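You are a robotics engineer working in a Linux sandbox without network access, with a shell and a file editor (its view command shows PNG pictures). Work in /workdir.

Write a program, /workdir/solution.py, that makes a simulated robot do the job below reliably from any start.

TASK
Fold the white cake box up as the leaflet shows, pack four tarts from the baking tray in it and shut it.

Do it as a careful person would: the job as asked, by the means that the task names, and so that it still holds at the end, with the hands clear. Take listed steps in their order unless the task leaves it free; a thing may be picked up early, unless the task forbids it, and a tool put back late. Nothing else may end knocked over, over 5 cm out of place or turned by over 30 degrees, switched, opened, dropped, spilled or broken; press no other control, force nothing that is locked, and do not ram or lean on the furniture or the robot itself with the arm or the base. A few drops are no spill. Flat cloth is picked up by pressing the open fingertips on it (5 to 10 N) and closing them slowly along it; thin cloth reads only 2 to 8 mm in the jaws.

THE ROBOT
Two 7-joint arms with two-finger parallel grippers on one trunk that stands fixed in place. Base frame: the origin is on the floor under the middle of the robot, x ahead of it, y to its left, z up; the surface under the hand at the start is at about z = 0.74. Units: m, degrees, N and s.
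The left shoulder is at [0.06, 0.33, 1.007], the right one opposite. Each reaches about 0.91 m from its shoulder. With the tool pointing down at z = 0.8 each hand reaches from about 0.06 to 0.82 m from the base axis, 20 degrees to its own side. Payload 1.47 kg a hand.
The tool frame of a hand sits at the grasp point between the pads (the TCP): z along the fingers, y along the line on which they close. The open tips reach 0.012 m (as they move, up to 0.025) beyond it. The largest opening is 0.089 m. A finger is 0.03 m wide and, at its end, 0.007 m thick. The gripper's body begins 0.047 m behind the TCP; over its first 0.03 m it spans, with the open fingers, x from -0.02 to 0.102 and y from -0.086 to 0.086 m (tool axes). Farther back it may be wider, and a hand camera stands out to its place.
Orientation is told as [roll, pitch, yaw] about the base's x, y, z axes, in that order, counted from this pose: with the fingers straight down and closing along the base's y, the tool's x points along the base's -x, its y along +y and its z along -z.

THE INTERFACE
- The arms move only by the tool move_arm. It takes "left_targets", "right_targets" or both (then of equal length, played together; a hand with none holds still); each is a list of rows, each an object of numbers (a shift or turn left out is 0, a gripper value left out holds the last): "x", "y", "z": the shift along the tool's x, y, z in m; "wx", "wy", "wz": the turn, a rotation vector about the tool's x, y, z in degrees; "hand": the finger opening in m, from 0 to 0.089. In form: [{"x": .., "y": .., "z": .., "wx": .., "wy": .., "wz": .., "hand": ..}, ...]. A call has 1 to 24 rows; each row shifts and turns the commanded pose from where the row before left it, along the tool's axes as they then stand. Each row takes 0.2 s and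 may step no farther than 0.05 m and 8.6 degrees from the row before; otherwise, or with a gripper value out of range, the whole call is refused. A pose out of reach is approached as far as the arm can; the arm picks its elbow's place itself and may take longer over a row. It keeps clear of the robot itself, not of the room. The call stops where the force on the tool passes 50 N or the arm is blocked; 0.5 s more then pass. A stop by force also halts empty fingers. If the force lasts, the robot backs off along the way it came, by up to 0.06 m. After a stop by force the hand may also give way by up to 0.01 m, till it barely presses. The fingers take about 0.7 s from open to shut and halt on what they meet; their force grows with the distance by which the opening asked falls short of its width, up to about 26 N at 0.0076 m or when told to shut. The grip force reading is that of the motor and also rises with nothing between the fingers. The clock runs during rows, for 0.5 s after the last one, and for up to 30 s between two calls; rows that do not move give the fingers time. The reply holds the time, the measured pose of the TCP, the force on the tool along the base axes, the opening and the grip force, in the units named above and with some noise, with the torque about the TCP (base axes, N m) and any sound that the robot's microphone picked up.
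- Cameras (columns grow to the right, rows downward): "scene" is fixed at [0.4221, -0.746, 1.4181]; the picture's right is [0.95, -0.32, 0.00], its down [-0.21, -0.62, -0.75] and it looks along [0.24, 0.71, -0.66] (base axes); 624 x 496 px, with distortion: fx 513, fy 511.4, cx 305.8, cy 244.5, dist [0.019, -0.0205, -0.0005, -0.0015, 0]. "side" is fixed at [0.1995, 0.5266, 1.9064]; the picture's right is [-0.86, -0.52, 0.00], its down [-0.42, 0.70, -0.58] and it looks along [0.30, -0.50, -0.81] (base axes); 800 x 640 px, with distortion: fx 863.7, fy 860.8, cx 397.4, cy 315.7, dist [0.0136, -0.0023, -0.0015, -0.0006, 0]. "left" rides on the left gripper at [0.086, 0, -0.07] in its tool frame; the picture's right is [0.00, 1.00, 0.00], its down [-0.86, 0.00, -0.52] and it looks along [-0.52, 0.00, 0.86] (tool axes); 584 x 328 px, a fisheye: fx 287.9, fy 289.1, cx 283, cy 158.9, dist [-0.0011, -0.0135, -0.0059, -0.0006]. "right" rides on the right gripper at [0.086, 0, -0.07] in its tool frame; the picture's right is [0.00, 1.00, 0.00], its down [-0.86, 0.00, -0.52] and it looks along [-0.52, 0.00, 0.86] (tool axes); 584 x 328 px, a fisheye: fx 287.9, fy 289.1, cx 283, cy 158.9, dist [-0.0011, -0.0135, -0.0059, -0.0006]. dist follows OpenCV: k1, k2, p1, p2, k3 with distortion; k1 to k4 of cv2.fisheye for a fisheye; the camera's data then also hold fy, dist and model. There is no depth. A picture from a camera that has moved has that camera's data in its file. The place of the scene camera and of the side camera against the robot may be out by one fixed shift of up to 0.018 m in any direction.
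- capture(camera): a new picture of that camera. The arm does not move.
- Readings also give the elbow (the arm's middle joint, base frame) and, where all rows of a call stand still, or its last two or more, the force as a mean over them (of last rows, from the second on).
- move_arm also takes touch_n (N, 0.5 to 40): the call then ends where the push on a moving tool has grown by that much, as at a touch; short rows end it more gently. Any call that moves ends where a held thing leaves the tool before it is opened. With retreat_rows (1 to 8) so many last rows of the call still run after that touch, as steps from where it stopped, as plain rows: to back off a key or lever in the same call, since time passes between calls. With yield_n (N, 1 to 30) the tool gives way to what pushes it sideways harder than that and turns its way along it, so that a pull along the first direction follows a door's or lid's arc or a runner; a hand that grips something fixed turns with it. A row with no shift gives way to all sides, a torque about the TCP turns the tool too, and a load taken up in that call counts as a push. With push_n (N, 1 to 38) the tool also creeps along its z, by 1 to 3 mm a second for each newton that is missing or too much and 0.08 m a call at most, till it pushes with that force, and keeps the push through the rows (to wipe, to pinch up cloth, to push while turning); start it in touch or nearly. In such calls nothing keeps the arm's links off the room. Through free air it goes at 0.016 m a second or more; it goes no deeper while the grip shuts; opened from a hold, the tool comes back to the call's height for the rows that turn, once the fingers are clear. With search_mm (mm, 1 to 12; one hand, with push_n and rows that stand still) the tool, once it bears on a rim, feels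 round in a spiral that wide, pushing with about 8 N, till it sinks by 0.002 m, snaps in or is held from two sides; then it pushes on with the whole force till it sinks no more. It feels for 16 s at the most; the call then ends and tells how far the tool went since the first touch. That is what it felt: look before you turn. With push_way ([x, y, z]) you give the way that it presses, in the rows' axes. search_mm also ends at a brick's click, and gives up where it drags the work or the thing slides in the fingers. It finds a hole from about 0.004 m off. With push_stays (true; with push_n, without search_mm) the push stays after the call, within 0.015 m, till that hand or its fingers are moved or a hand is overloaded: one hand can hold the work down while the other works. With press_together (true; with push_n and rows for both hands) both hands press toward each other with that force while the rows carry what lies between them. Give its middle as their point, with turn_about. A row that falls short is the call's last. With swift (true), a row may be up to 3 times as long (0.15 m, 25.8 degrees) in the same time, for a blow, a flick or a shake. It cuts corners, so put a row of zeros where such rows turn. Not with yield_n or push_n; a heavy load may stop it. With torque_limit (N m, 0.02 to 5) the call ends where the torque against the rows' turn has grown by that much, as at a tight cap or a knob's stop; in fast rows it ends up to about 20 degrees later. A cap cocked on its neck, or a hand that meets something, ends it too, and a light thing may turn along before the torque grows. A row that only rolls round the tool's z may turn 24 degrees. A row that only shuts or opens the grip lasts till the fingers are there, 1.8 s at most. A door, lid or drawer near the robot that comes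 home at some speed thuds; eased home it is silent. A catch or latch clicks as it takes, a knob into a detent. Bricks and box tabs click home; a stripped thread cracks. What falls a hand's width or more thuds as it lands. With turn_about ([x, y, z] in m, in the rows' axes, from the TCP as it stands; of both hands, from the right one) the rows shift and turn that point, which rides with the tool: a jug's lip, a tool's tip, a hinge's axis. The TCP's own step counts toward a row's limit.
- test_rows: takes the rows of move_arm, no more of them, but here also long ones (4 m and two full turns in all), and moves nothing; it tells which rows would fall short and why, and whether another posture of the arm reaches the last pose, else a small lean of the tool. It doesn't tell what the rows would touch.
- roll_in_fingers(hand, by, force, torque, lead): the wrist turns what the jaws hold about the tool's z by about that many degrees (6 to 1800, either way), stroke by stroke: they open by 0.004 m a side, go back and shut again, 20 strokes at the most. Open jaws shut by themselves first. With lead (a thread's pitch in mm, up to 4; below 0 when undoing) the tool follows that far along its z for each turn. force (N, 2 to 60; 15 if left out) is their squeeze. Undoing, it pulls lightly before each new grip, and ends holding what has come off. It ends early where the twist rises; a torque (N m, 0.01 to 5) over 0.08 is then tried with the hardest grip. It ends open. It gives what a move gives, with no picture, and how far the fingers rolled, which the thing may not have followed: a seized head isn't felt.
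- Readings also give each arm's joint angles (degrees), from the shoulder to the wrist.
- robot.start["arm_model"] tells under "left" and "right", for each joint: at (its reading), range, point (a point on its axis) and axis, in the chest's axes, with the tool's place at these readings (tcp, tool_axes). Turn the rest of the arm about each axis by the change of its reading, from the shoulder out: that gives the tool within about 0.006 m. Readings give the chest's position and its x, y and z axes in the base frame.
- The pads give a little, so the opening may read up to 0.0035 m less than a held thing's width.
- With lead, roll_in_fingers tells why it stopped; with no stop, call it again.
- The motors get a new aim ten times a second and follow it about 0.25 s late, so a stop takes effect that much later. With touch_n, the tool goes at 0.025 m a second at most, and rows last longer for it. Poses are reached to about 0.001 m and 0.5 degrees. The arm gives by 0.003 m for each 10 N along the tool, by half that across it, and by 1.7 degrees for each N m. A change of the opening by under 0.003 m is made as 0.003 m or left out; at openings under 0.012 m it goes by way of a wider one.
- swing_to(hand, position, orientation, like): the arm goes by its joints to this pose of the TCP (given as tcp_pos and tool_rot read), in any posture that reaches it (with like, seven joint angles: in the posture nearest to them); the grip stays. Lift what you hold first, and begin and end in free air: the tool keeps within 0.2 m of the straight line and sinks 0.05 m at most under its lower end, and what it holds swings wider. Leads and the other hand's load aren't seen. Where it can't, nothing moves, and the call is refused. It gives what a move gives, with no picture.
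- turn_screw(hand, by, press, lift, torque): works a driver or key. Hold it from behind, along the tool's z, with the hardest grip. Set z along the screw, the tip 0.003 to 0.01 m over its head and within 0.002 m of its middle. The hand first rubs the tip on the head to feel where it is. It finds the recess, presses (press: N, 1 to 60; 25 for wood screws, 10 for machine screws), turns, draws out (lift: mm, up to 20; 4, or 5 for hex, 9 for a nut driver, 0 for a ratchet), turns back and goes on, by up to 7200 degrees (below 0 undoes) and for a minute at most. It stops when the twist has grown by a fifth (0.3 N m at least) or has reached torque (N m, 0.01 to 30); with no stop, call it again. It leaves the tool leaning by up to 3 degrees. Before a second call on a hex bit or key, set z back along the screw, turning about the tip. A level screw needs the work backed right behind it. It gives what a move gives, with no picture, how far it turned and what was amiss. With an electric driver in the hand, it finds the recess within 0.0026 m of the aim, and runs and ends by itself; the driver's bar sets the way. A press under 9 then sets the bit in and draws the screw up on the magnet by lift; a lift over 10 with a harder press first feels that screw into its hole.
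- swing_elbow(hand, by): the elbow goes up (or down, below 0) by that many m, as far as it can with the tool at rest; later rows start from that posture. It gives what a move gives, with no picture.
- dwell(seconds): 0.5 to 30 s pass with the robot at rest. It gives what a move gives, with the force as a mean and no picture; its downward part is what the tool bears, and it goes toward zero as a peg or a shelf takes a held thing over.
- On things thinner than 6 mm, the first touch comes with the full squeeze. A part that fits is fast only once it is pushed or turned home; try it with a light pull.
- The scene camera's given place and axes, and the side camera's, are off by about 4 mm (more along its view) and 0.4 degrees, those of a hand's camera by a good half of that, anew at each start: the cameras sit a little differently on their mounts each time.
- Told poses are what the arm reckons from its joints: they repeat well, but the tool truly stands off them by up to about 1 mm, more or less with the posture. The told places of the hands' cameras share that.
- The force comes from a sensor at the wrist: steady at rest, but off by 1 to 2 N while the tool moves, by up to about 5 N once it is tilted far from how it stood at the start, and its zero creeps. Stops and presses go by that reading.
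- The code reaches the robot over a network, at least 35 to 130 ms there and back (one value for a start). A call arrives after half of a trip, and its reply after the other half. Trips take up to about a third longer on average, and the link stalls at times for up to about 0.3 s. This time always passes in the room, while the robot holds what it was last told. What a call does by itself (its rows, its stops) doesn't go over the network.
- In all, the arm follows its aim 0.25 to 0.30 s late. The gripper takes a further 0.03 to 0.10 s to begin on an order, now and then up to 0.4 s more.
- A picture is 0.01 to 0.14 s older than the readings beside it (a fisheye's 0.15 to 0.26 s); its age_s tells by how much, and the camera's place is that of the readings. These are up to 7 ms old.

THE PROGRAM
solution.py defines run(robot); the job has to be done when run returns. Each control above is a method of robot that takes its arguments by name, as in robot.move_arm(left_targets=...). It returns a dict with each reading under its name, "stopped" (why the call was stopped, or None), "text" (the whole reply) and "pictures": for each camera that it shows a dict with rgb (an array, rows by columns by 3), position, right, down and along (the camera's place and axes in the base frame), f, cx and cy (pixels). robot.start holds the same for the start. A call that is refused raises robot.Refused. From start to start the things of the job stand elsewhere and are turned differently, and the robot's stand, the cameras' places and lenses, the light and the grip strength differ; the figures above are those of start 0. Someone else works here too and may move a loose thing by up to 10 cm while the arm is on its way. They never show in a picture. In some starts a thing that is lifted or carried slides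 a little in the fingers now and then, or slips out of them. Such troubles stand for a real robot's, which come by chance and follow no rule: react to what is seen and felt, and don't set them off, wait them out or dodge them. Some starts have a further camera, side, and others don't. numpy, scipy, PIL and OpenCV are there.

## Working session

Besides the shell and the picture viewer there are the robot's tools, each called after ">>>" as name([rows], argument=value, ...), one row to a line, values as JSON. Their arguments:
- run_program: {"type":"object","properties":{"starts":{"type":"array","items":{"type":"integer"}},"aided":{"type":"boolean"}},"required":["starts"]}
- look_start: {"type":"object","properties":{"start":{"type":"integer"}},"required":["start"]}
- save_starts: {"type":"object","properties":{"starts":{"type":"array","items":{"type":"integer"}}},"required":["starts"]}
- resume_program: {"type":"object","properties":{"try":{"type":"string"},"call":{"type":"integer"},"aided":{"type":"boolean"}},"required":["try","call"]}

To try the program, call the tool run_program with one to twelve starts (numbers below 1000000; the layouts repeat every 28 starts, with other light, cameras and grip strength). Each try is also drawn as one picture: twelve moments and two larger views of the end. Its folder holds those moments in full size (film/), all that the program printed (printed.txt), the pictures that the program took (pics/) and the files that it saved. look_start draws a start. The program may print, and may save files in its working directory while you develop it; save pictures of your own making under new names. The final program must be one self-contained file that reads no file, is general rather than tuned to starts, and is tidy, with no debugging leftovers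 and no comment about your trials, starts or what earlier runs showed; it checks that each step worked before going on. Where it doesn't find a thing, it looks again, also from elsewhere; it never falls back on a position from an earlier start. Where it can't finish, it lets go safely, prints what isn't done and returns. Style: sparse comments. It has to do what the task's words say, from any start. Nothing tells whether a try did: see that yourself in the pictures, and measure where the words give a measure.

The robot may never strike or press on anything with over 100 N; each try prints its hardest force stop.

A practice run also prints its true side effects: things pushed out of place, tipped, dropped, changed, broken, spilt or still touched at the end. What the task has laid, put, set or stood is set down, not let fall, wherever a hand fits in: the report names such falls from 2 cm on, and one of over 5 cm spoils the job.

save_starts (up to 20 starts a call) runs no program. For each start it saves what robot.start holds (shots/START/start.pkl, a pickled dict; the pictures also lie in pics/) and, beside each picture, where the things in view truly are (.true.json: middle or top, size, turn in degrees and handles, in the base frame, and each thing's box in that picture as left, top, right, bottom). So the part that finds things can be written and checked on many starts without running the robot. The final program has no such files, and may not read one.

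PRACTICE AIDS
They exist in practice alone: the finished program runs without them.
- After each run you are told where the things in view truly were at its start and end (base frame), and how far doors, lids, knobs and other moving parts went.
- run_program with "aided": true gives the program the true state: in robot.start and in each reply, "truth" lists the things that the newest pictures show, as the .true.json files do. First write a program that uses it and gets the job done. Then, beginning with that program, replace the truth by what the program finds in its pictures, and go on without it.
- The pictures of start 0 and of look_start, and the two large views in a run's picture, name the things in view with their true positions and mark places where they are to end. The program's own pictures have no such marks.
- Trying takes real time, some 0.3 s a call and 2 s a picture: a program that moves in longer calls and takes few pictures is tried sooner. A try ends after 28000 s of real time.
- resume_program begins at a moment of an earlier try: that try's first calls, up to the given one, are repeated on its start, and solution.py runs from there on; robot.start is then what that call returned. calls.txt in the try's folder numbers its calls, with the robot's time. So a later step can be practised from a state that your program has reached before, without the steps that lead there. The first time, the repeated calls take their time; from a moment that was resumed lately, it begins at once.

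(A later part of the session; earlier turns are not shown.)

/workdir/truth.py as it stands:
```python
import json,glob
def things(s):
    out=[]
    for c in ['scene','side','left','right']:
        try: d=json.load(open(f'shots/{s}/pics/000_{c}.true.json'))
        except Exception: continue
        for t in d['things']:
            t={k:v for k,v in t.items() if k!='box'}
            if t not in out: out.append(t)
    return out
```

View /workdir/v/sc0.jpg

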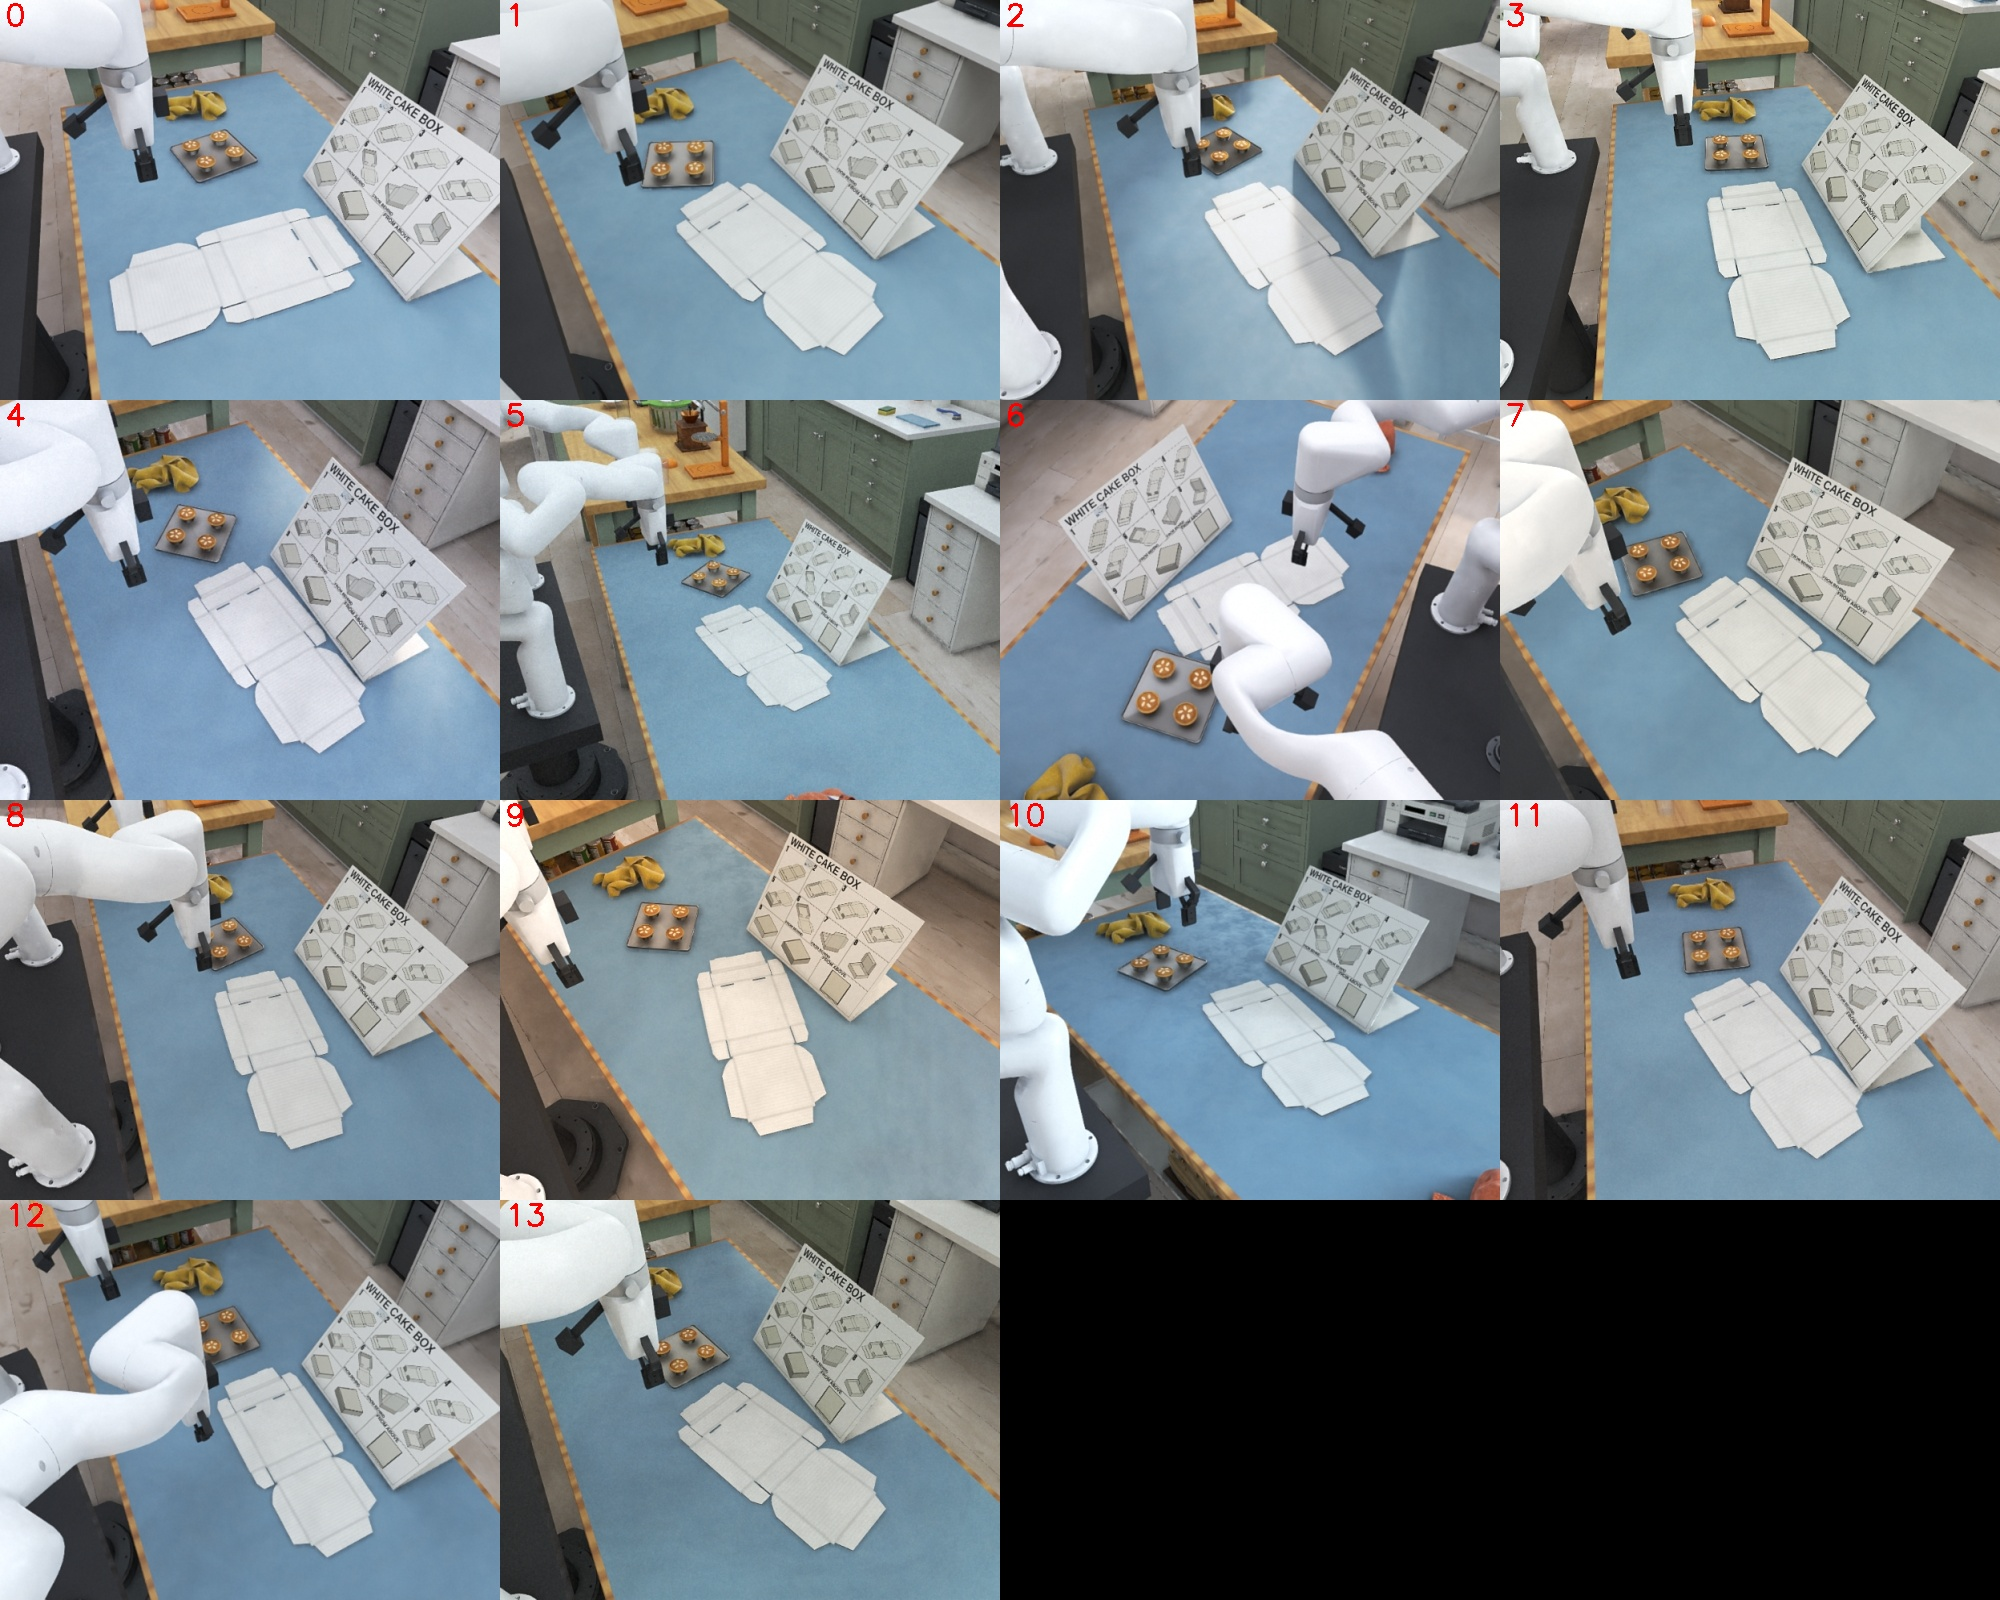

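View /workdir/v/sc1.jpg

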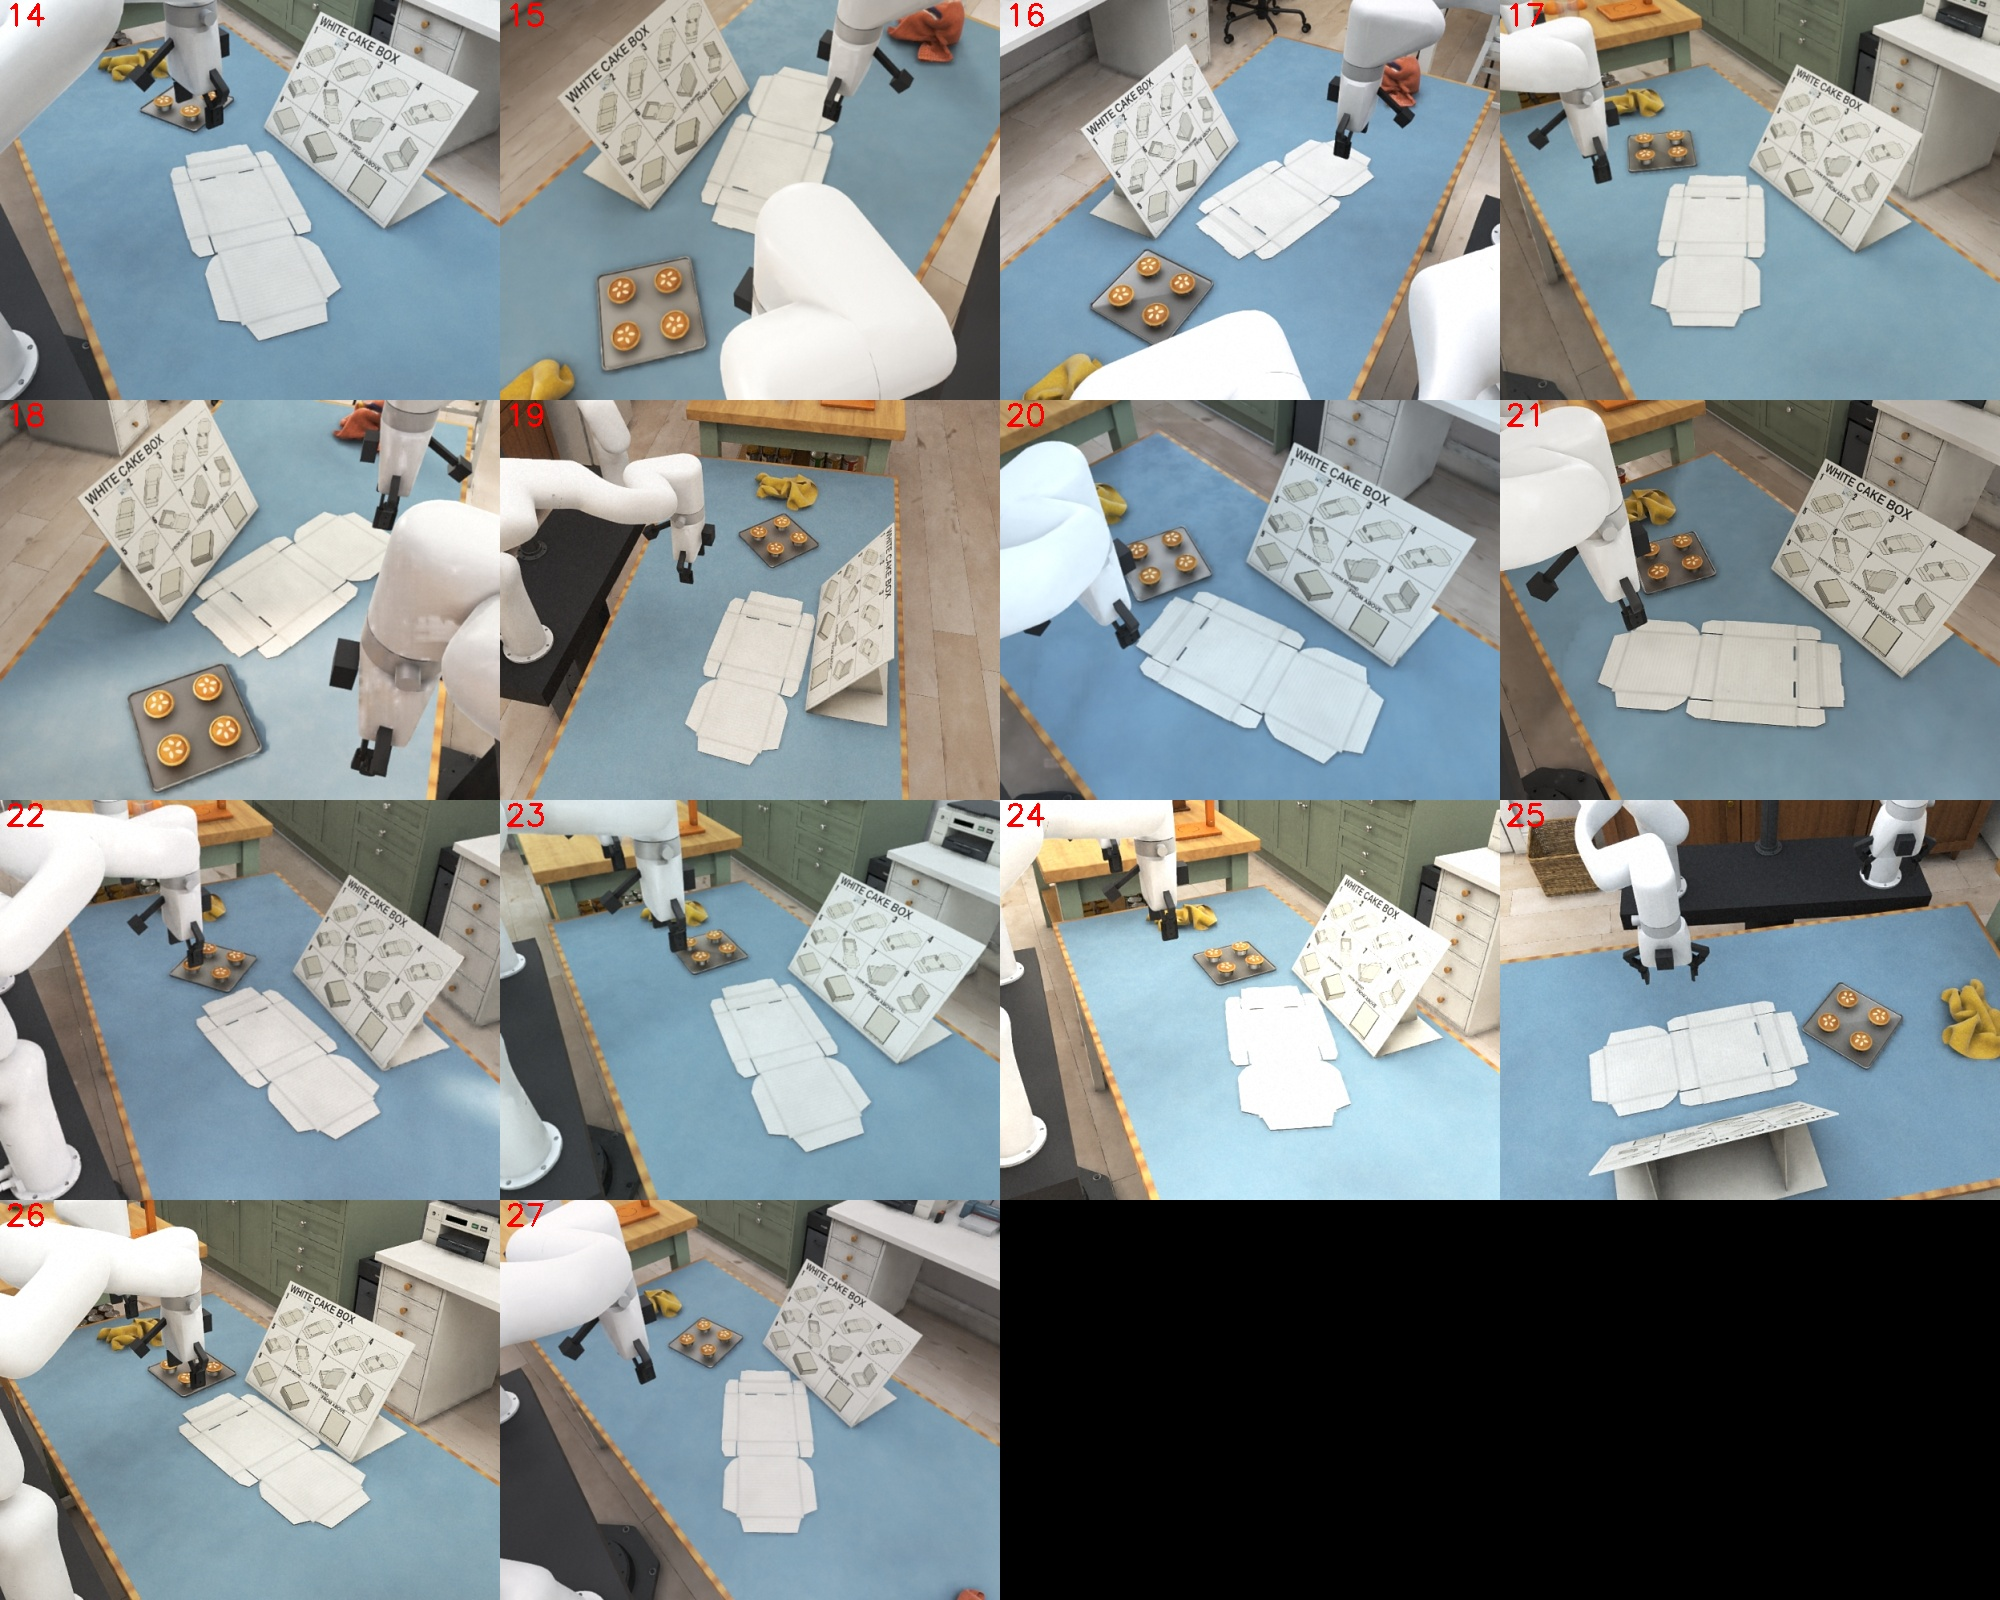

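```bash
cd /workdir; python3 -c "
from truth import *
import pickle, numpy as np
for s in range(28):
    T=things(s)
    g=lambda n:[t for t in T if t['name']==n]
    b=g('white cake box')[0]
    tr=g('baking tray')
    ta=g('tart')
    lid=g('white cake box lid')[0]
    d=np.array(lid['centre'])-b['centre']
    print(s,b['centre'],b['size'],'liddir %.0f'%np.degrees(np.arctan2(d[1],d[0])),b['foot_top_z'],'tray',[(t['centre'],t['size'][0],t['yaw']) for t in tr],len(ta),ta[0]['size'],set(t['name'] for t in T if not t['name'].startswith('white') and t['name'] not in('tart','baking tray')))
print(set(t['name'] for s in range(28) for t in things(s)))
"
```

```text
0 [0.651, -0.235, 0.741] [0.163, 0.173, 0.003] liddir -179 [0.74, 0.743] tray [([0.637, 0.171, 0.744], 0.19, 103.0)] 4 [0.053, 0.052, 0.026] set()Traceback (most recent call last):
  File "<string>", line 10, in <module>
    lid=g('white cake box lid')[0]
        ~~~~~~~~~~~~~~~~~~~~~~~^^^
IndexError: list index out of range
```

```bash
cd /workdir; python3 -c "
from truth import *
import pickle, numpy as np
for t in things(1): print(t)
for s in range(28):
    T=things(s)
    g=lambda n:[t for t in T if t['name']==n]
    b=g('white cake box')[0]
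    tr=g('baking tray')
    ta=g('tart')
    print(s,b['centre'],b['size'],b['yaw'],b['foot_top_z'],'tray',[(t['centre'],t['size'][0],t['yaw']) for t in tr],len(ta),ta[0]['size'],set(t['name'] for t in T if not t['name'].startswith('white') and t['name'] not in('tart','baking tray')))
print(set(t['name'] for s in range(28) for t in things(s)))
"
```

```text
{'name': 'white cake box', 'centre': [0.605, -0.146, 0.751], 'size': [0.163, 0.173, 0.003], 'yaw': -170.0, 'tilt': 0, 'foot_top_z': [0.75, 0.753]}
{'name': 'tart', 'centre': [0.59, 0.113, 0.766], 'size': [0.053, 0.052, 0.026], 'yaw': 62.0, 'tilt': 0, 'foot_top_z': [0.754, 0.779]}
{'name': 'white cake box inside', 'top': [0.605, -0.148, 0.753], 'size': [0.136, 0.136], 'yaw': -170.0}
{'name': 'tart', 'centre': [0.633, 0.192, 0.766], 'size': [0.053, 0.052, 0.026], 'yaw': 142.0, 'tilt': 0, 'foot_top_z': [0.754, 0.779]}
{'name': 'tart', 'centre': [0.511, 0.156, 0.766], 'size': [0.053, 0.052, 0.026], 'yaw': 102.0, 'tilt': 0, 'foot_top_z': [0.754, 0.779]}
{'name': 'tart', 'centre': [0.554, 0.235, 0.766], 'size': [0.053, 0.052, 0.026], 'yaw': -178.0, 'tilt': 0, 'foot_top_z': [0.754, 0.779]}
{'name': 'baking tray', 'centre': [0.572, 0.174, 0.754], 'size': [0.19, 0.19, 0.008], 'yaw': 62.0, 'tilt': 0, 'foot_top_z': [0.75, 0.758]}
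{'name': 'white cake box right side', 'centre': [0.504, -0.164, 0.751], 'moves': 'turns', 'axis': [-0.17, 0.98, 0.0], 'pivot': [0.525, -0.16, 0.751], 'now': 0.0, 'shut_open': [90.0, 0.0]}
{'name': 'white cake box right front ear', 'centre': [0.485, -0.056, 0.751], 'handles': [[0.485, -0.034, 0.751]], 'moves': 'turns', 'axis': [0.98, 0.17, 0.0], 'pivot': [0.489, -0.082, 0.751], 'now': -0.0, 'shut_open': [90.0, 0.0]}
{'name': 'white cake box inner wall', 'centre': [0.578, 0.009, 0.751], 'handles': [[0.575, 0.022, 0.751]], 'moves': 'turns', 'axis': [0.98, 0.17, 0.0], 'pivot': [0.581, -0.012, 0.751], 'now': 0.0, 'shut_open': [90.0, 0.0]}
{'name': 'white cake box wall top', 'centre': [0.582, -0.015, 0.751], 'moves': 'turns', 'axis': [0.98, 0.17, 0.0], 'pivot': [0.583, -0.019, 0.751], 'now': -0.0, 'shut_open': [90.0, 0.0]}
{'name': 'white cake box front wall', 'centre': [0.586, -0.04, 0.751], 'moves': 'turns', 'axis': [0.98, 0.17, 0.0], 'pivot': [0.59, -0.061, 0.751], 'now': -0.0, 'shut_open': [90.0, 0.0]}
{'name': 'white cake box right back ear', 'centre': [0.523, -0.27, 0.751], 'handles': [[0.53, -0.287, 0.751]], 'moves': 'turns', 'axis': [-0.98, -0.17, 0.0], 'pivot': [0.517, -0.246, 0.751], 'now': 0.0, 'shut_open': [90.0, 0.0]}
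{'name': 'white cake box left front ear', 'centre': [0.687, -0.02, 0.751], 'handles': [[0.675, -0.001, 0.751]], 'moves': 'turns', 'axis': [0.98, 0.17, 0.0], 'pivot': [0.693, -0.046, 0.751], 'now': -0.0, 'shut_open': [90.0, 0.0]}
{'name': 'yellow napkin', 'centre': [0.626, 0.46, 0.765], 'corners': [[0.552, 0.406, 0.753], [0.729, 0.408, 0.753], [0.674, 0.552, 0.761], [0.51, 0.504, 0.754]], 'top_z': 0.809, 'own_corners': [[0.51, 0.504, 0.754], [0.546, 0.417, 0.75], [0.683, 0.364, 0.753], [0.657, 0.518, 0.754]], 'lies_open': 0.33}
{'name': 'white cake box back wall', 'centre': [0.624, -0.253, 0.751], 'moves': 'turns', 'axis': [-0.98, -0.17, 0.0], 'pivot': [0.62, -0.232, 0.751], 'now': -0.0, 'shut_open': [90.0, 0.0]}
0 [0.651, -0.235, 0.741] [0.163, 0.173, 0.003] 91.0 [0.74, 0.743] tray [([0.637, 0.171, 0.744], 0.19, 103.0)] 4 [0.053, 0.052, 0.026] set()
1 [0.605, -0.146, 0.751] [0.163, 0.173, 0.003] -170.0 [0.75, 0.753] tray [([0.572, 0.174, 0.754], 0.19, 62.0)] 4 [0.053, 0.052, 0.026] {'yellow napkin'}
2 [0.611, -0.182, 0.742] [0.163, 0.173, 0.003] -172.0 [0.741, 0.744] tray [([0.607, 0.194, 0.745], 0.19, 112.0)] 4 [0.053, 0.052, 0.026] {'yellow napkin'}
3 [0.623, -0.069, 0.745] [0.163, 0.173, 0.003] -179.0 [0.744, 0.747] tray [([0.609, 0.281, 0.748], 0.19, -6.0)] 4 [0.053, 0.052, 0.026] set()
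4 [0.671, -0.179, 0.735] [0.163, 0.173, 0.003] -173.0 [0.734, 0.737] tray [([0.649, 0.162, 0.738], 0.19, 140.0)] 4 [0.053, 0.052, 0.026] {'yellow napkin'}
5 [0.655, -0.297, 0.732] [0.163, 0.173, 0.003] -173.0 [0.73, 0.733] tray [([0.698, 0.081, 0.734], 0.19, -57.0)] 4 [0.053, 0.052, 0.026] {'yellow napkin'}
6 [0.596, -0.144, 0.749] [0.163, 0.173, 0.003] 143.0 [0.747, 0.75] tray [] 4 [0.053, 0.052, 0.026] set()
7 [0.649, -0.133, 0.744] [0.163, 0.173, 0.003] -179.0 [0.742, 0.745] tray [([0.617, 0.201, 0.746], 0.19, -108.0)] 4 [0.053, 0.052, 0.026] {'yellow napkin'}
8 [0.599, -0.191, 0.732] [0.163, 0.173, 0.003] 173.0 [0.731, 0.734] tray [] 4 [0.053, 0.052, 0.026] set()
9 [0.714, -0.209, 0.75] [0.163, 0.173, 0.003] 159.0 [0.748, 0.751] tray [([0.662, 0.179, 0.752], 0.19, 141.0)] 4 [0.053, 0.052, 0.026] set()
10 [0.627, -0.241, 0.736] [0.163, 0.173, 0.003] 170.0 [0.735, 0.738] tray [([0.557, 0.145, 0.739], 0.19, 18.0)] 4 [0.053, 0.052, 0.026] {'yellow napkin'}
11 [0.667, -0.175, 0.744] [0.163, 0.173, 0.003] -170.0 [0.743, 0.746] tray [([0.684, 0.154, 0.747], 0.19, -13.0)] 4 [0.053, 0.052, 0.026] set()
12 [0.661, -0.148, 0.748] [0.163, 0.173, 0.003] 175.0 [0.746, 0.749] tray [] 4 [0.053, 0.052, 0.026] set()
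13 [0.634, -0.183, 0.74] [0.163, 0.173, 0.003] -164.0 [0.739, 0.742] tray [([0.611, 0.157, 0.743], 0.19, 9.0)] 4 [0.053, 0.052, 0.026] set()
14 [0.576, -0.234, 0.735] [0.163, 0.173, 0.003] 161.0 [0.733, 0.736] tray [] 4 [0.053, 0.052, 0.026] set()
15 [0.653, -0.244, 0.735] [0.163, 0.173, 0.003] -170.0 [0.733, 0.736] tray [] 4 [0.053, 0.052, 0.026] set()
16 [0.618, -0.151, 0.747] [0.163, 0.173, 0.003] 163.0 [0.746, 0.749] tray [] 4 [0.053, 0.052, 0.026] set()
17 [0.69, -0.139, 0.741] [0.163, 0.173, 0.003] 152.0 [0.739, 0.742] tray [] 4 [0.053, 0.052, 0.026] set()
18 [0.619, -0.133, 0.748] [0.163, 0.173, 0.003] 146.0 [0.747, 0.75] tray [] 4 [0.053, 0.052, 0.026] set()
19 [0.661, -0.205, 0.748] [0.163, 0.173, 0.003] 176.0 [0.746, 0.749] tray [] 4 [0.053, 0.052, 0.026] set()
20 [0.631, -0.171, 0.733] [0.163, 0.173, 0.003] -163.0 [0.732, 0.735] tray [([0.697, 0.127, 0.736], 0.19, -17.0)] 4 [0.053, 0.052, 0.026] set()
21 [0.653, -0.21, 0.734] [0.163, 0.173, 0.003] 52.0 [0.732, 0.735] tray [([0.652, 0.188, 0.736], 0.19, 169.0)] 4 [0.053, 0.052, 0.026] set()
22 [0.609, -0.195, 0.738] [0.163, 0.173, 0.003] -176.0 [0.737, 0.74] tray [([0.627, 0.122, 0.741], 0.19, -54.0)] 4 [0.053, 0.052, 0.026] set()
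23 [0.624, -0.262, 0.745] [0.163, 0.173, 0.003] 170.0 [0.744, 0.747] tray [([0.628, 0.118, 0.748], 0.19, -179.0)] 4 [0.053, 0.052, 0.026] {'yellow napkin'}
24 [0.68, -0.206, 0.746] [0.163, 0.173, 0.003] 163.0 [0.744, 0.747] tray [([0.693, 0.125, 0.748], 0.19, 94.0)] 4 [0.053, 0.052, 0.026] {'yellow napkin'}
25 [0.64, -0.181, 0.736] [0.163, 0.173, 0.003] -172.0 [0.735, 0.738] tray [] 4 [0.053, 0.052, 0.026] set()
26 [0.613, -0.1, 0.75] [0.163, 0.173, 0.003] -173.0 [0.748, 0.751] tray [([0.636, 0.233, 0.752], 0.19, -84.0)] 4 [0.053, 0.052, 0.026] {'yellow napkin'}
27 [0.674, -0.151, 0.742] [0.163, 0.173, 0.003] 143.0 [0.741, 0.744] tray [] 4 [0.053, 0.052, 0.026] set()
{'white cake box right front ear', 'white cake box front wall', 'white cake box right side', 'white cake box inner wall', 'white cake box wall top', 'white cake box left back ear', 'white cake box lid', 'white cake box left lid wing', 'white cake box right back ear', 'yellow napkin', 'white cake box left front ear', 'white cake box lid flap', 'white cake box inside', 'tart', 'white cake box left side', 'white cake box right lid wing', 'white cake box', 'white cake box back wall', 'baking tray'}
```

```bash
cd /workdir; cat > solution.py <<'E'
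import numpy as np, json, pickle
from scipy.spatial.transform import Rotation as Rot
R0=np.diag([-1.,1,-1])
def rpy(r): return Rot.from_euler('xyz',r,degrees=True).as_matrix()@R0
class B:
    def __init__(s,robot):
        s.r=robot; s.last=robot.start
        s.P={h:(np.array(s.last[h+'_tcp_pos']),rpy(s.last[h+'_tool_rot'])) for h in('left','right')}
    def go(s,h,p,R,hand=None,step=0.045,**kw):
        p0,Ra=s.P[h]; p=np.array(p,float)
        rv=Rot.from_matrix(Ra.T@R).as_rotvec()
        n=int(max(1,np.ceil(np.linalg.norm(p-p0)/step),np.ceil(np.degrees(np.linalg.norm(rv))/8)))
        rows=[];pc,Rc=p0,Ra
        for i in range(1,n+1):
            pn=p0+(p-p0)*i/n;Rn=Ra@Rot.from_rotvec(rv*i/n).as_matrix()
            d=Rc.T@(pn-pc);w=np.degrees(rv/n)
            row=dict(zip(['x','y','z','wx','wy','wz'],map(float,[*d,*w])))
            if hand is not None: row['hand']=hand
            rows.append(row);pc,Rc=pn,Rn
        for i in range(0,n,24):
            s.last=s.r.move_arm(**{h+'_targets':rows[i:i+24]},**kw)
        s.P[h]=(p,R)
        print(s.last['text'], list(s.last['pictures']))
def run(robot):
    b=B(robot)
    print(json.dumps(robot.start.get('truth')))
    b.go('left',[0.4,0.35,1.0],rpy([0,0,0]))
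    b.go('right',[0.55,-0.17,0.95],rpy([0,20,0]))
    r=robot.capture(camera='right'); print(json.dumps(r.get('truth'))); print(r.keys())
    for y in(0.03,-0.08,-0.19):
      for x,z in((0.76,0.98),(0.72,0.88)):
        b.go('right',[x,y,z],rpy([0,-30,0]))
        robot.capture(camera='right')
    b.go('right',[0.55,-0.17,0.95],rpy([0,20,0]))
    for y in (0.03,-0.1,-0.2,-0.33):
      for x in (0.53,0.68):
        b.go('right',[x,y,0.81],rpy([0,20,0]))
        r=robot.capture(camera='right');print(json.dumps(r.get('truth')))
    b.go('right',[0.45,-0.1,0.95],rpy([0,0,0]),hand=0)
    robot.capture(camera='right')
    robot.capture(camera='scene')
    robot.capture(camera='side')
E
```

```text
(no output)
```

>>> run_program(starts=[3], aided=true)

```text
start 3: the program ran to its end; ended at 33 s after 36 calls; force stops 0; side effects: none; picture: runs/003_start3/film.png
truly, at the start (base frame, m): white cake box middle [0.623, -0.069, 0.745], turned -179.0 degrees; tart middle [0.56, 0.241, 0.761], turned -6.0 degrees; white cake box inside top [0.623, -0.07, 0.747], turned -179.0 degrees; tart middle [0.658, 0.322, 0.761], turned 114.0 degrees; tart middle [0.569, 0.331, 0.761], turned 34.0 degrees; tart middle [0.649, 0.232, 0.761], turned 74.0 degrees; white cake box right side middle [0.52, -0.071, 0.745], turned to 0.0 degrees (shut 90.0, open 0.0); white cake box right front ear middle [0.518, 0.04, 0.745], turned to -0.0 degrees (shut 90.0, open 0.0); white cake box right back ear middle [0.522, -0.178, 0.745], turned to 0.0 degrees (shut 90.0, open 0.0); baking tray middle [0.609, 0.281, 0.748], turned -6.0 degrees; white cake box front wall middle [0.621, 0.04, 0.745], turned to -0.0 degrees (shut 90.0, open 0.0); white cake box wall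 top middle [0.621, 0.065, 0.745], turned to -0.0 degrees (shut 90.0, open 0.0); white cake box inner wall middle [0.62, 0.089, 0.745], turned to 0.0 degrees (shut 90.0, open 0.0); white cake box back wall middle [0.625, -0.177, 0.745], turned to -0.0 degrees (shut 90.0, open 0.0); white cake box right lid wing middle [0.534, -0.284, 0.745], turned to 0.0 degrees (shut 90.0, open 0.0); white cake box left side middle [0.726, -0.067, 0.745], turned to 0.0 degrees (shut 90.0, open 0.0)
truly, at the end (base frame, m): white cake box middle [0.623, -0.069, 0.745], turned -179.0 degrees; tart middle [0.56, 0.241, 0.761], turned -6.0 degrees; white cake box inside top [0.623, -0.07, 0.747], turned -179.0 degrees; tart middle [0.658, 0.322, 0.761], turned 114.0 degrees; tart middle [0.569, 0.331, 0.761], turned 34.0 degrees; tart middle [0.649, 0.232, 0.761], turned 74.0 degrees; white cake box right side middle [0.52, -0.071, 0.745], turned to 0.0 degrees (shut 90.0, open 0.0); white cake box right back ear middle [0.522, -0.178, 0.745], turned to 0.0 degrees (shut 90.0, open 0.0); white cake box right front ear middle [0.518, 0.04, 0.745], turned to -0.0 degrees (shut 90.0, open 0.0); white cake box right lid wing middle [0.534, -0.284, 0.745], turned to 0.0 degrees (shut 90.0, open 0.0); baking tray middle [0.609, 0.281, 0.748], turned -6.0 degrees; white cake box back wall middle [0.625, -0.177, 0.745], turned to -0.0 degrees (shut 90.0, open 0.0); white cake box front wall middle [0.621, 0.04, 0.745], turned to -0.0 degrees (shut 90.0, open 0.0); white cake box wall top middle [0.621, 0.065, 0.745], turned to -0.0 degrees (shut 90.0, open 0.0); white cake box lid middle [0.627, -0.28, 0.745], turned to 0.0 degrees (shut 90.0, open 0.0); white cake box inner wall middle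 [0.62, 0.089, 0.745], turned to 0.0 degrees (shut 90.0, open 0.0)
truly, parts that move: white cake box right side turns from 90 (shut) to 0 (open) degrees: 0 at the start, 0 to 0 on the way, 0 at the end; white cake box right front ear turns from 90 (shut) to 0 (open) degrees: -0 at the start, -0 to -0 on the way, -0 at the end; white cake box right back ear turns from 90 (shut) to 0 (open) degrees: 0 at the start, 0 to 0 on the way, 0 at the end; white cake box front wall turns from 90 (shut) to 0 (open) degrees: -0 at the start, -0 to -0 on the way, -0 at the end; white cake box wall top turns from 90 (shut) to 0 (open) degrees: -0 at the start, -0 to -0 on the way, -0 at the end; white cake box inner wall turns from 90 (shut) to 0 (open) degrees: 0 at the start, 0 to 0 on the way, 0 at the end; white cake box back wall turns from 90 (shut) to 0 (open) degrees: -0 at the start, -0 to -0 on the way, -0 at the end; white cake box right lid wing turns from 90 (shut) to 0 (open) degrees: 0 at the start, 0 to 0 on the way, 0 at the end
: "turns", "axis": [-1.0, -0.02, 0.0], "pivot": [0.626, -0.198, 0.745], "now": 0.0, "shut_open": [90.0, 0.0]}, {"name": "white cake box right lid wing", "centre": [0.534, -0.284, 0.745], "handles": [[0.523, -0.294, 0.745]], "moves": "turns", "axis": [-0.02, 1.0, 0.0], "pivot": [0.55, -0.281, 0.745], "now": 0.0, "shut_open": [90.0, 0.0]}, {"name": "white cake box left lid wing", "centre": [0.721, -0.281, 0.745], "handles": [[0.731, -0.29, 0.745]], "moves": "turns", "axis": [0.02, -1.0, 0.0], "pivot": [0.704, -0.278, 0.745], "now": 0.0, "shut_open": [90.0, 0.0]}, {"name": "white cake box back wall", "centre": [0.625, -0.177, 0.745], "moves": "turns", "axis": [-1.0, -0.02, 0.0], "pivot": [0.625, -0.155, 0.745], "now": -0.0, "shut_open": [90.0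, 0.0]}, {"name": "white cake box right back ear", "centre": [0.522, -0.178, 0.745], "handles": [[0.527, -0.196, 0.745]], "moves": "turns", "axis": [-1.0, -0.02, 0.0], "pivot": [0.521, -0.154, 0.745], "now": 0.0, "shut_open": [90.0, 0.0]}, {"name": "white cake box left back ear", "centre": [0.728, -0.174, 0.745], "handles": [[0.72, -0.192, 0.745]], "moves": "turns", "axis": [-1.0, -0.02, 0.0], "pivot": [0.728, -0.15, 0.745], "now": 0.0, "shut_open": [90.0, 0.0]}, {"name": "white cake box right side", "centre": [0.52, -0.071, 0.745], "moves": "turns", "axis": [-0.02, 1.0, 0.0], "pivot": [0.542, -0.07, 0.745], "now": 0.0, "shut_open": [90.0, 0.0]}, {"name": "white cake box left side", "centre": [0.726, -0.067, 0.745], "moves": "turns", "axis": [0.02, -1.0, 0.0], "pivot": [0.705, -0.067, 0.745], "now": 0.0, "shut_open": [90.0, 0.0]}, {"name": "baking tray", "centre": [0.609, 0.281, 0.748], "size": [0.19, 0.19, 0.008], "yaw": -6.0, "tilt": 0, "foot_top_z": [0.744, 0.752]}]
time: 32.4
left_tcp_pos: [0.3998, 0.3499, 1.0001]
left_tool_rot: [-0.1, 0.1, 0.1]
left_ft_force: [-0.3, 0.0, -0.2]
left_torque: [0.0, -0.04, 0.0]
left_grip_width: 0.0888
left_grip_force: 0.1
left_joint angles: [77.4, -61.7, -54.4, 132.4, -45.7, 93.3, -139.5]
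left_elbow: [0.0483, 0.5769, 1.173]
right_tcp_pos: [0.366, -0.1006, 0.95]
right_tool_rot: [-0.2, 0.0, -0.2]
right_ft_force: [-0.1, 0.2, -0.2]
right_torque: [-0.01, -0.01, -0.01]
right_grip_width: 0.0
right_grip_force: 22.6
right_joint angles: [-2.2, -19.4, 36.3, 135.6, 12.7, 61.0, -153.6]
right_elbow: [0.004, -0.2971, 1.2971]
right joints allow a turn about the tool's z of: [360.0, -20.0]
chest position: [-0.0001, 0.0001, 1.0068]
chest axes: [[1.0, 0.0, 0.0], [0.0, 1.0, -0.0001], [0.0, 0.0001, 1.0]] []
```

```bash
cd /workdir; ls runs/003_start3 runs/003_start3/*/; cat runs/003_start3/calls.txt | cut -c1-200; grep -v '^\[{' runs/003_start3/printed.txt | grep -v '^left\|^chest\|elbow\|torque\|grip' | head -120
```

```text
runs/003_start3:
calls.txt
film
film.png
pics
printed.txt
solution.py

runs/003_start3/film/:
00_0s.png
01_5s.png
02_5s.png
03_11s.png
04_16s.png
05_21s.png
06_21s.png
07_26s.png
08_32s.png
09_33s.png
10_33s.png
11_33s.png

runs/003_start3/pics/:
000_left.json
000_left.png
000_right.json
000_right.png
000_scene.json
000_scene.png
000_side.json
000_side.png
003_right.json
003_right.png
006_right.json
006_right.png
008_right.json
008_right.png
010_right.json
010_right.png
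013_right.json
013_right.png
015_right.json
015_right.png
017_right.json
017_right.png
021_right.json
021_right.png
023_right.json
023_right.png
026_right.json
026_right.png
028_right.json
028_right.png
030_right.json
030_right.png
033_right.json
033_right.png
035_right.json
035_right.png
037_right.json
037_right.png
040_right.json
040_right.png
041_scene.json
041_scene.png
042_side.json
042_side.png
1 1.1 s move_arm
2 2.5 s move_arm
3 2.6 s capture
4 5.5 s move_arm
5 5.6 s capture
6 6.8 s move_arm
7 6.9 s capture
8 8.4 s move_arm
9 8.5 s capture
10 10.5 s move_arm
11 10.6 s capture
12 12.2 s move_arm
13 12.3 s capture
14 13.7 s move_arm
15 13.8 s capture
16 16.0 s move_arm
17 17.8 s move_arm
18 17.9 s capture
19 19.3 s move_arm
20 19.4 s capture
21 21.4 s move_arm
22 21.5 s capture
23 23.1 s move_arm
24 23.2 s capture
25 24.8 s move_arm
26 24.9 s capture
27 26.5 s move_arm
28 26.6 s capture
29 28.4 s move_arm
30 28.5 s capture
31 30.0 s move_arm
32 30.1 s capture
33 32.4 s move_arm
34 32.5 s capture
35 32.6 s capture
36 32.6 s capture
time: 1.1
right_tcp_pos: [0.4604, -0.0445, 1.0247]
right_tool_rot: [0.0, 0.1, 0.0]
right_ft_force: [0.0, 0.1, 0.2]
right_joint angles: [28.7, 2.7, 6.9, 104.3, -0.3, 73.1, -144.3]
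time: 2.5
right_tcp_pos: [0.5499, -0.1699, 0.9509]
right_tool_rot: [0.4, 20.1, 0.2]
right_ft_force: [0.0, 1.0, -0.2]
right_joint angles: [15.3, 26.1, 0.1, 83.1, 5.5, 90.2, -165.6]
right joints allow a turn about the tool's z of: [360.0, -10.0]
dict_keys(['stopped', 'text', 'taken', 'truth', 'pictures'])
time: 5.5
right_tcp_pos: [0.7602, 0.0297, 0.9806]
right_tool_rot: [0.0, -30.1, -0.1]
right_ft_force: [-0.3, -1.0, 0.6]
right_joint angles: [32.6, 50.8, -3.9, 50.1, -14.8, 53.9, -143.0]
right joints allow a turn about the tool's z of: [340.0, -30.0]
time: 6.8
right_tcp_pos: [0.7212, 0.0293, 0.8825]
right_tool_rot: [0.1, -30.3, -0.2]
right_ft_force: [-0.2, -0.9, 0.9]
right_joint angles: [37.3, 45.2, -8.5, 75.9, -17.4, 34.5, -134.9]
right joints allow a turn about the tool's z of: [350.0, -50.0]
time: 8.4
right_tcp_pos: [0.7601, -0.0798, 0.9798]
right_tool_rot: [0.0, -29.8, 0.1]
right_ft_force: [0.0, -0.5, 0.2]
right_joint angles: [24.5, 36.0, -3.6, 75.3, -13.0, 41.6, -150.3]
right joints allow a turn about the tool's z of: [360.0, -30.0]
time: 10.5
right_tcp_pos: [0.7205, -0.0803, 0.8808]
right_tool_rot: [-0.1, -30.0, 0.0]
right_ft_force: [0.1, -0.9, 0.5]
right_joint angles: [29.1, 35.0, -8.3, 93.9, -16.6, 24.5, -143.0]
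right joints allow a turn about the tool's z of: [360.0, -50.0]
time: 12.2
right_tcp_pos: [0.7605, -0.1901, 0.9804]
right_tool_rot: [0.0, -29.9, 0.0]
right_ft_force: [0.0, -0.9, 0.7]
right_joint angles: [14.0, 28.6, -1.8, 87.5, -9.5, 35.0, -161.0]
right joints allow a turn about the tool's z of: [360.0, -20.0]
time: 13.7
right_tcp_pos: [0.7204, -0.1894, 0.8807]
right_tool_rot: [-0.1, -30.0, 0.0]
right_ft_force: [-0.4, -0.8, 0.3]
right_joint angles: [17.8, 28.9, -5.9, 104.6, -12.6, 17.8, -155.6]
right joints allow a turn about the tool's z of: [360.0, -50.0]
time: 16.0
right_tcp_pos: [0.5505, -0.1693, 0.951]
right_tool_rot: [-0.2, 19.9, -0.2]
right_ft_force: [0.1, 0.9, -0.7]
right_joint angles: [11.7, 26.2, 5.2, 83.1, 3.2, 90.0, -163.6]
right joints allow a turn about the tool's z of: [360.0, -10.0]
time: 17.8
right_tcp_pos: [0.5311, 0.0304, 0.8105]
right_tool_rot: [-0.4, 20.0, -0.3]
right_ft_force: [0.5, 0.8, -0.1]
right_joint angles: [27.4, 48.4, 9.2, 71.1, 4.2, 77.6, -146.7]
right joints allow a turn about the tool's z of: [340.0, -30.0]
time: 19.3
right_tcp_pos: [0.598, 0.0292, 0.8104]
right_tool_rot: [0.0, 20.1, 0.0]
right_ft_force: [0.4, 0.9, -0.2]
right_joint angles: [28.2, 75.5, 8.2, 21.8, 2.5, 100.1, -148.4]
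right hand out of reach, approached as far as the arm can: row 2 (row 2: the arm is stretched; short by 0.007 m and 0.0 degrees)
right joints allow a turn about the tool's z of: [330.0, -30.0]
time: 21.4
right_tcp_pos: [0.4476, -0.1009, 0.81]
right_tool_rot: [0.1, 20.0, 0.0]
right_ft_force: [0.0, 0.8, -0.5]
right_joint angles: [16.8, 22.4, 10.5, 114.0, 5.7, 61.9, -156.3]
right joints allow a turn about the tool's z of: [360.0, -20.0]
time: 23.1
right_tcp_pos: [0.5977, -0.1005, 0.8101]
right_tool_rot: [0.0, 20.2, 0.0]
right_ft_force: [0.0, 0.7, -0.4]
right_joint angles: [16.1, 48.7, 6.7, 70.0, 2.2, 80.4, -159.4]
right joints allow a turn about the tool's z of: [360.0, -20.0]
time: 24.8
right_tcp_pos: [0.4473, -0.201, 0.8102]
right_tool_rot: [0.1, 20.0, 0.0]
right_ft_force: [0.3, 0.9, -0.4]
right_joint angles: [8.5, 16.5, 7.6, 122.3, 3.9, 60.7, -166.4]
right joints allow a turn about the tool's z of: [360.0, -10.0]
time: 26.5
right_tcp_pos: [0.5974, -0.2007, 0.8097]
right_tool_rot: [0.0, 20.2, 0.0]
right_ft_force: [0.0, 0.9, -0.5]
right_joint angles: [8.6, 42.1, 4.4, 81.1, 1.3, 76.6, -168.0]
right joints allow a turn about the tool's z of: [360.0, -10.0]
time: 28.4
right_tcp_pos: [0.4472, -0.331, 0.8102]
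right_tool_rot: [0.0, 19.9, 0.1]
right_ft_force: [0.0, 1.1, -0.6]
right_joint angles: [-20.9, 14.5, 21.4, 126.2, -5.8, 60.4, -175.6]
right joints allow a turn about the tool's z of: [360.0, 0.0]
time: 30.0
right_tcp_pos: [0.5971, -0.3312, 0.8097]
right_tool_rot: [0.0, 20.3, -0.1]
right_ft_force: [-0.1, 0.8, -0.6]
right_joint angles: [-14.2, 40.9, 18.7, 85.4, -11.6, 76.2, -172.7]
right joints allow a turn about the tool's z of: [360.0, -20.0]
time: 32.4
right_tcp_pos: [0.366, -0.1006, 0.95]
right_tool_rot: [-0.2, 0.0, -0.2]
right_ft_force: [-0.1, 0.2, -0.2]
right_joint angles: [-2.2, -19.4, 36.3, 135.6, 12.7, 61.0, -153.6]
right joints allow a turn about the tool's z of: [360.0, -20.0]
```

View /workdir/runs/003_start3/film.png

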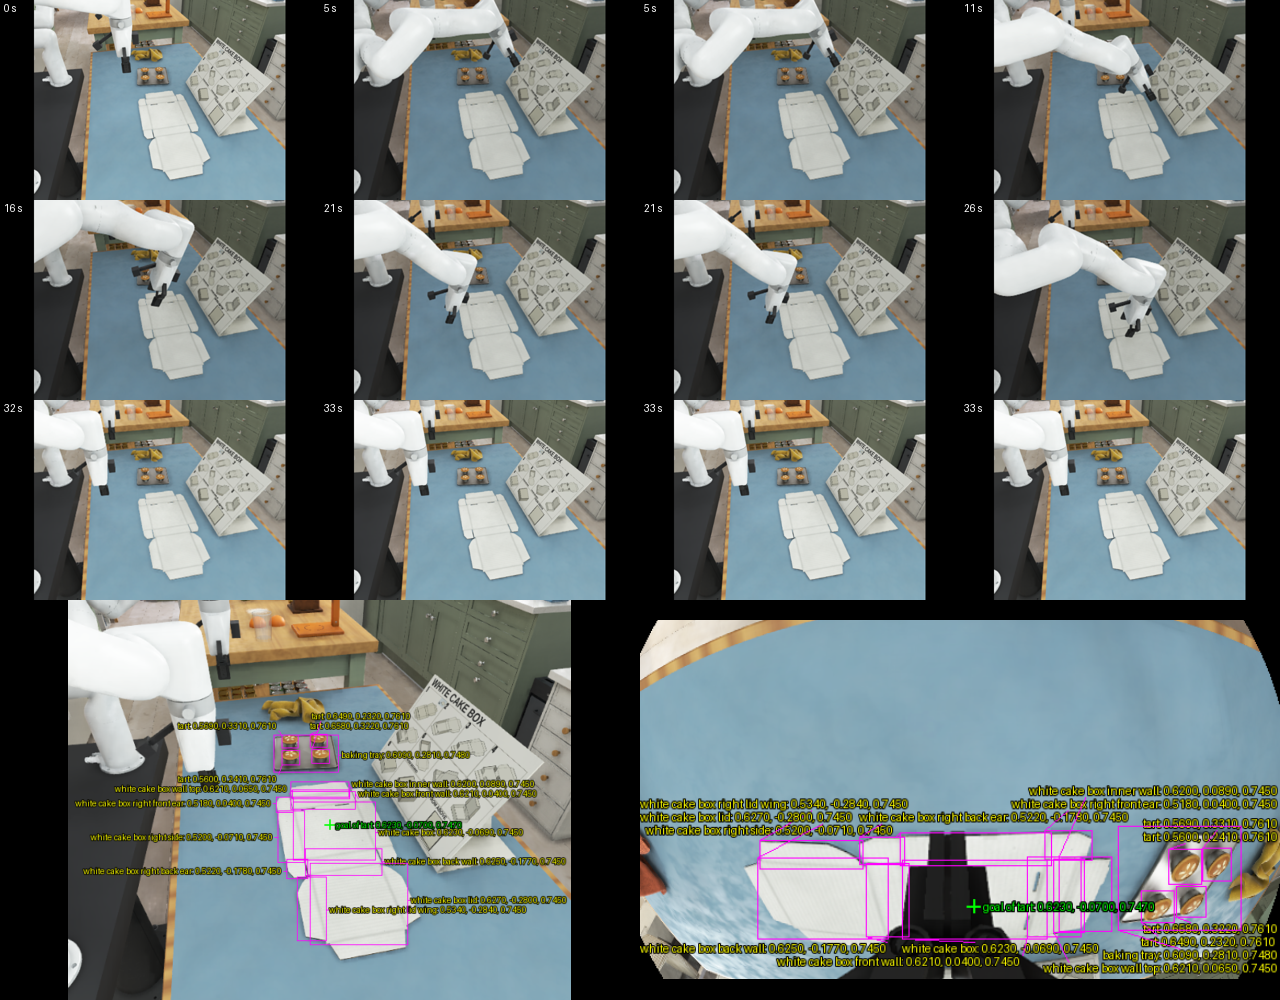

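```bash
cd /workdir; python3 -c "
import cv2,numpy as np
d='runs/003_start3/pics/'
ims=[cv2.resize(cv2.imread(d+f'{n:03d}_right.png')[::-1,::-1],None,fx=1.7,fy=1.7,interpolation=cv2.INTER_CUBIC) for n in (6,8,10,13,15,17)]
cv2.imwrite('v/a.jpg',np.vstack([np.hstack(ims[i*2:i*2+2]) for i in range(3)]))
"
```

```text
(no output)
```

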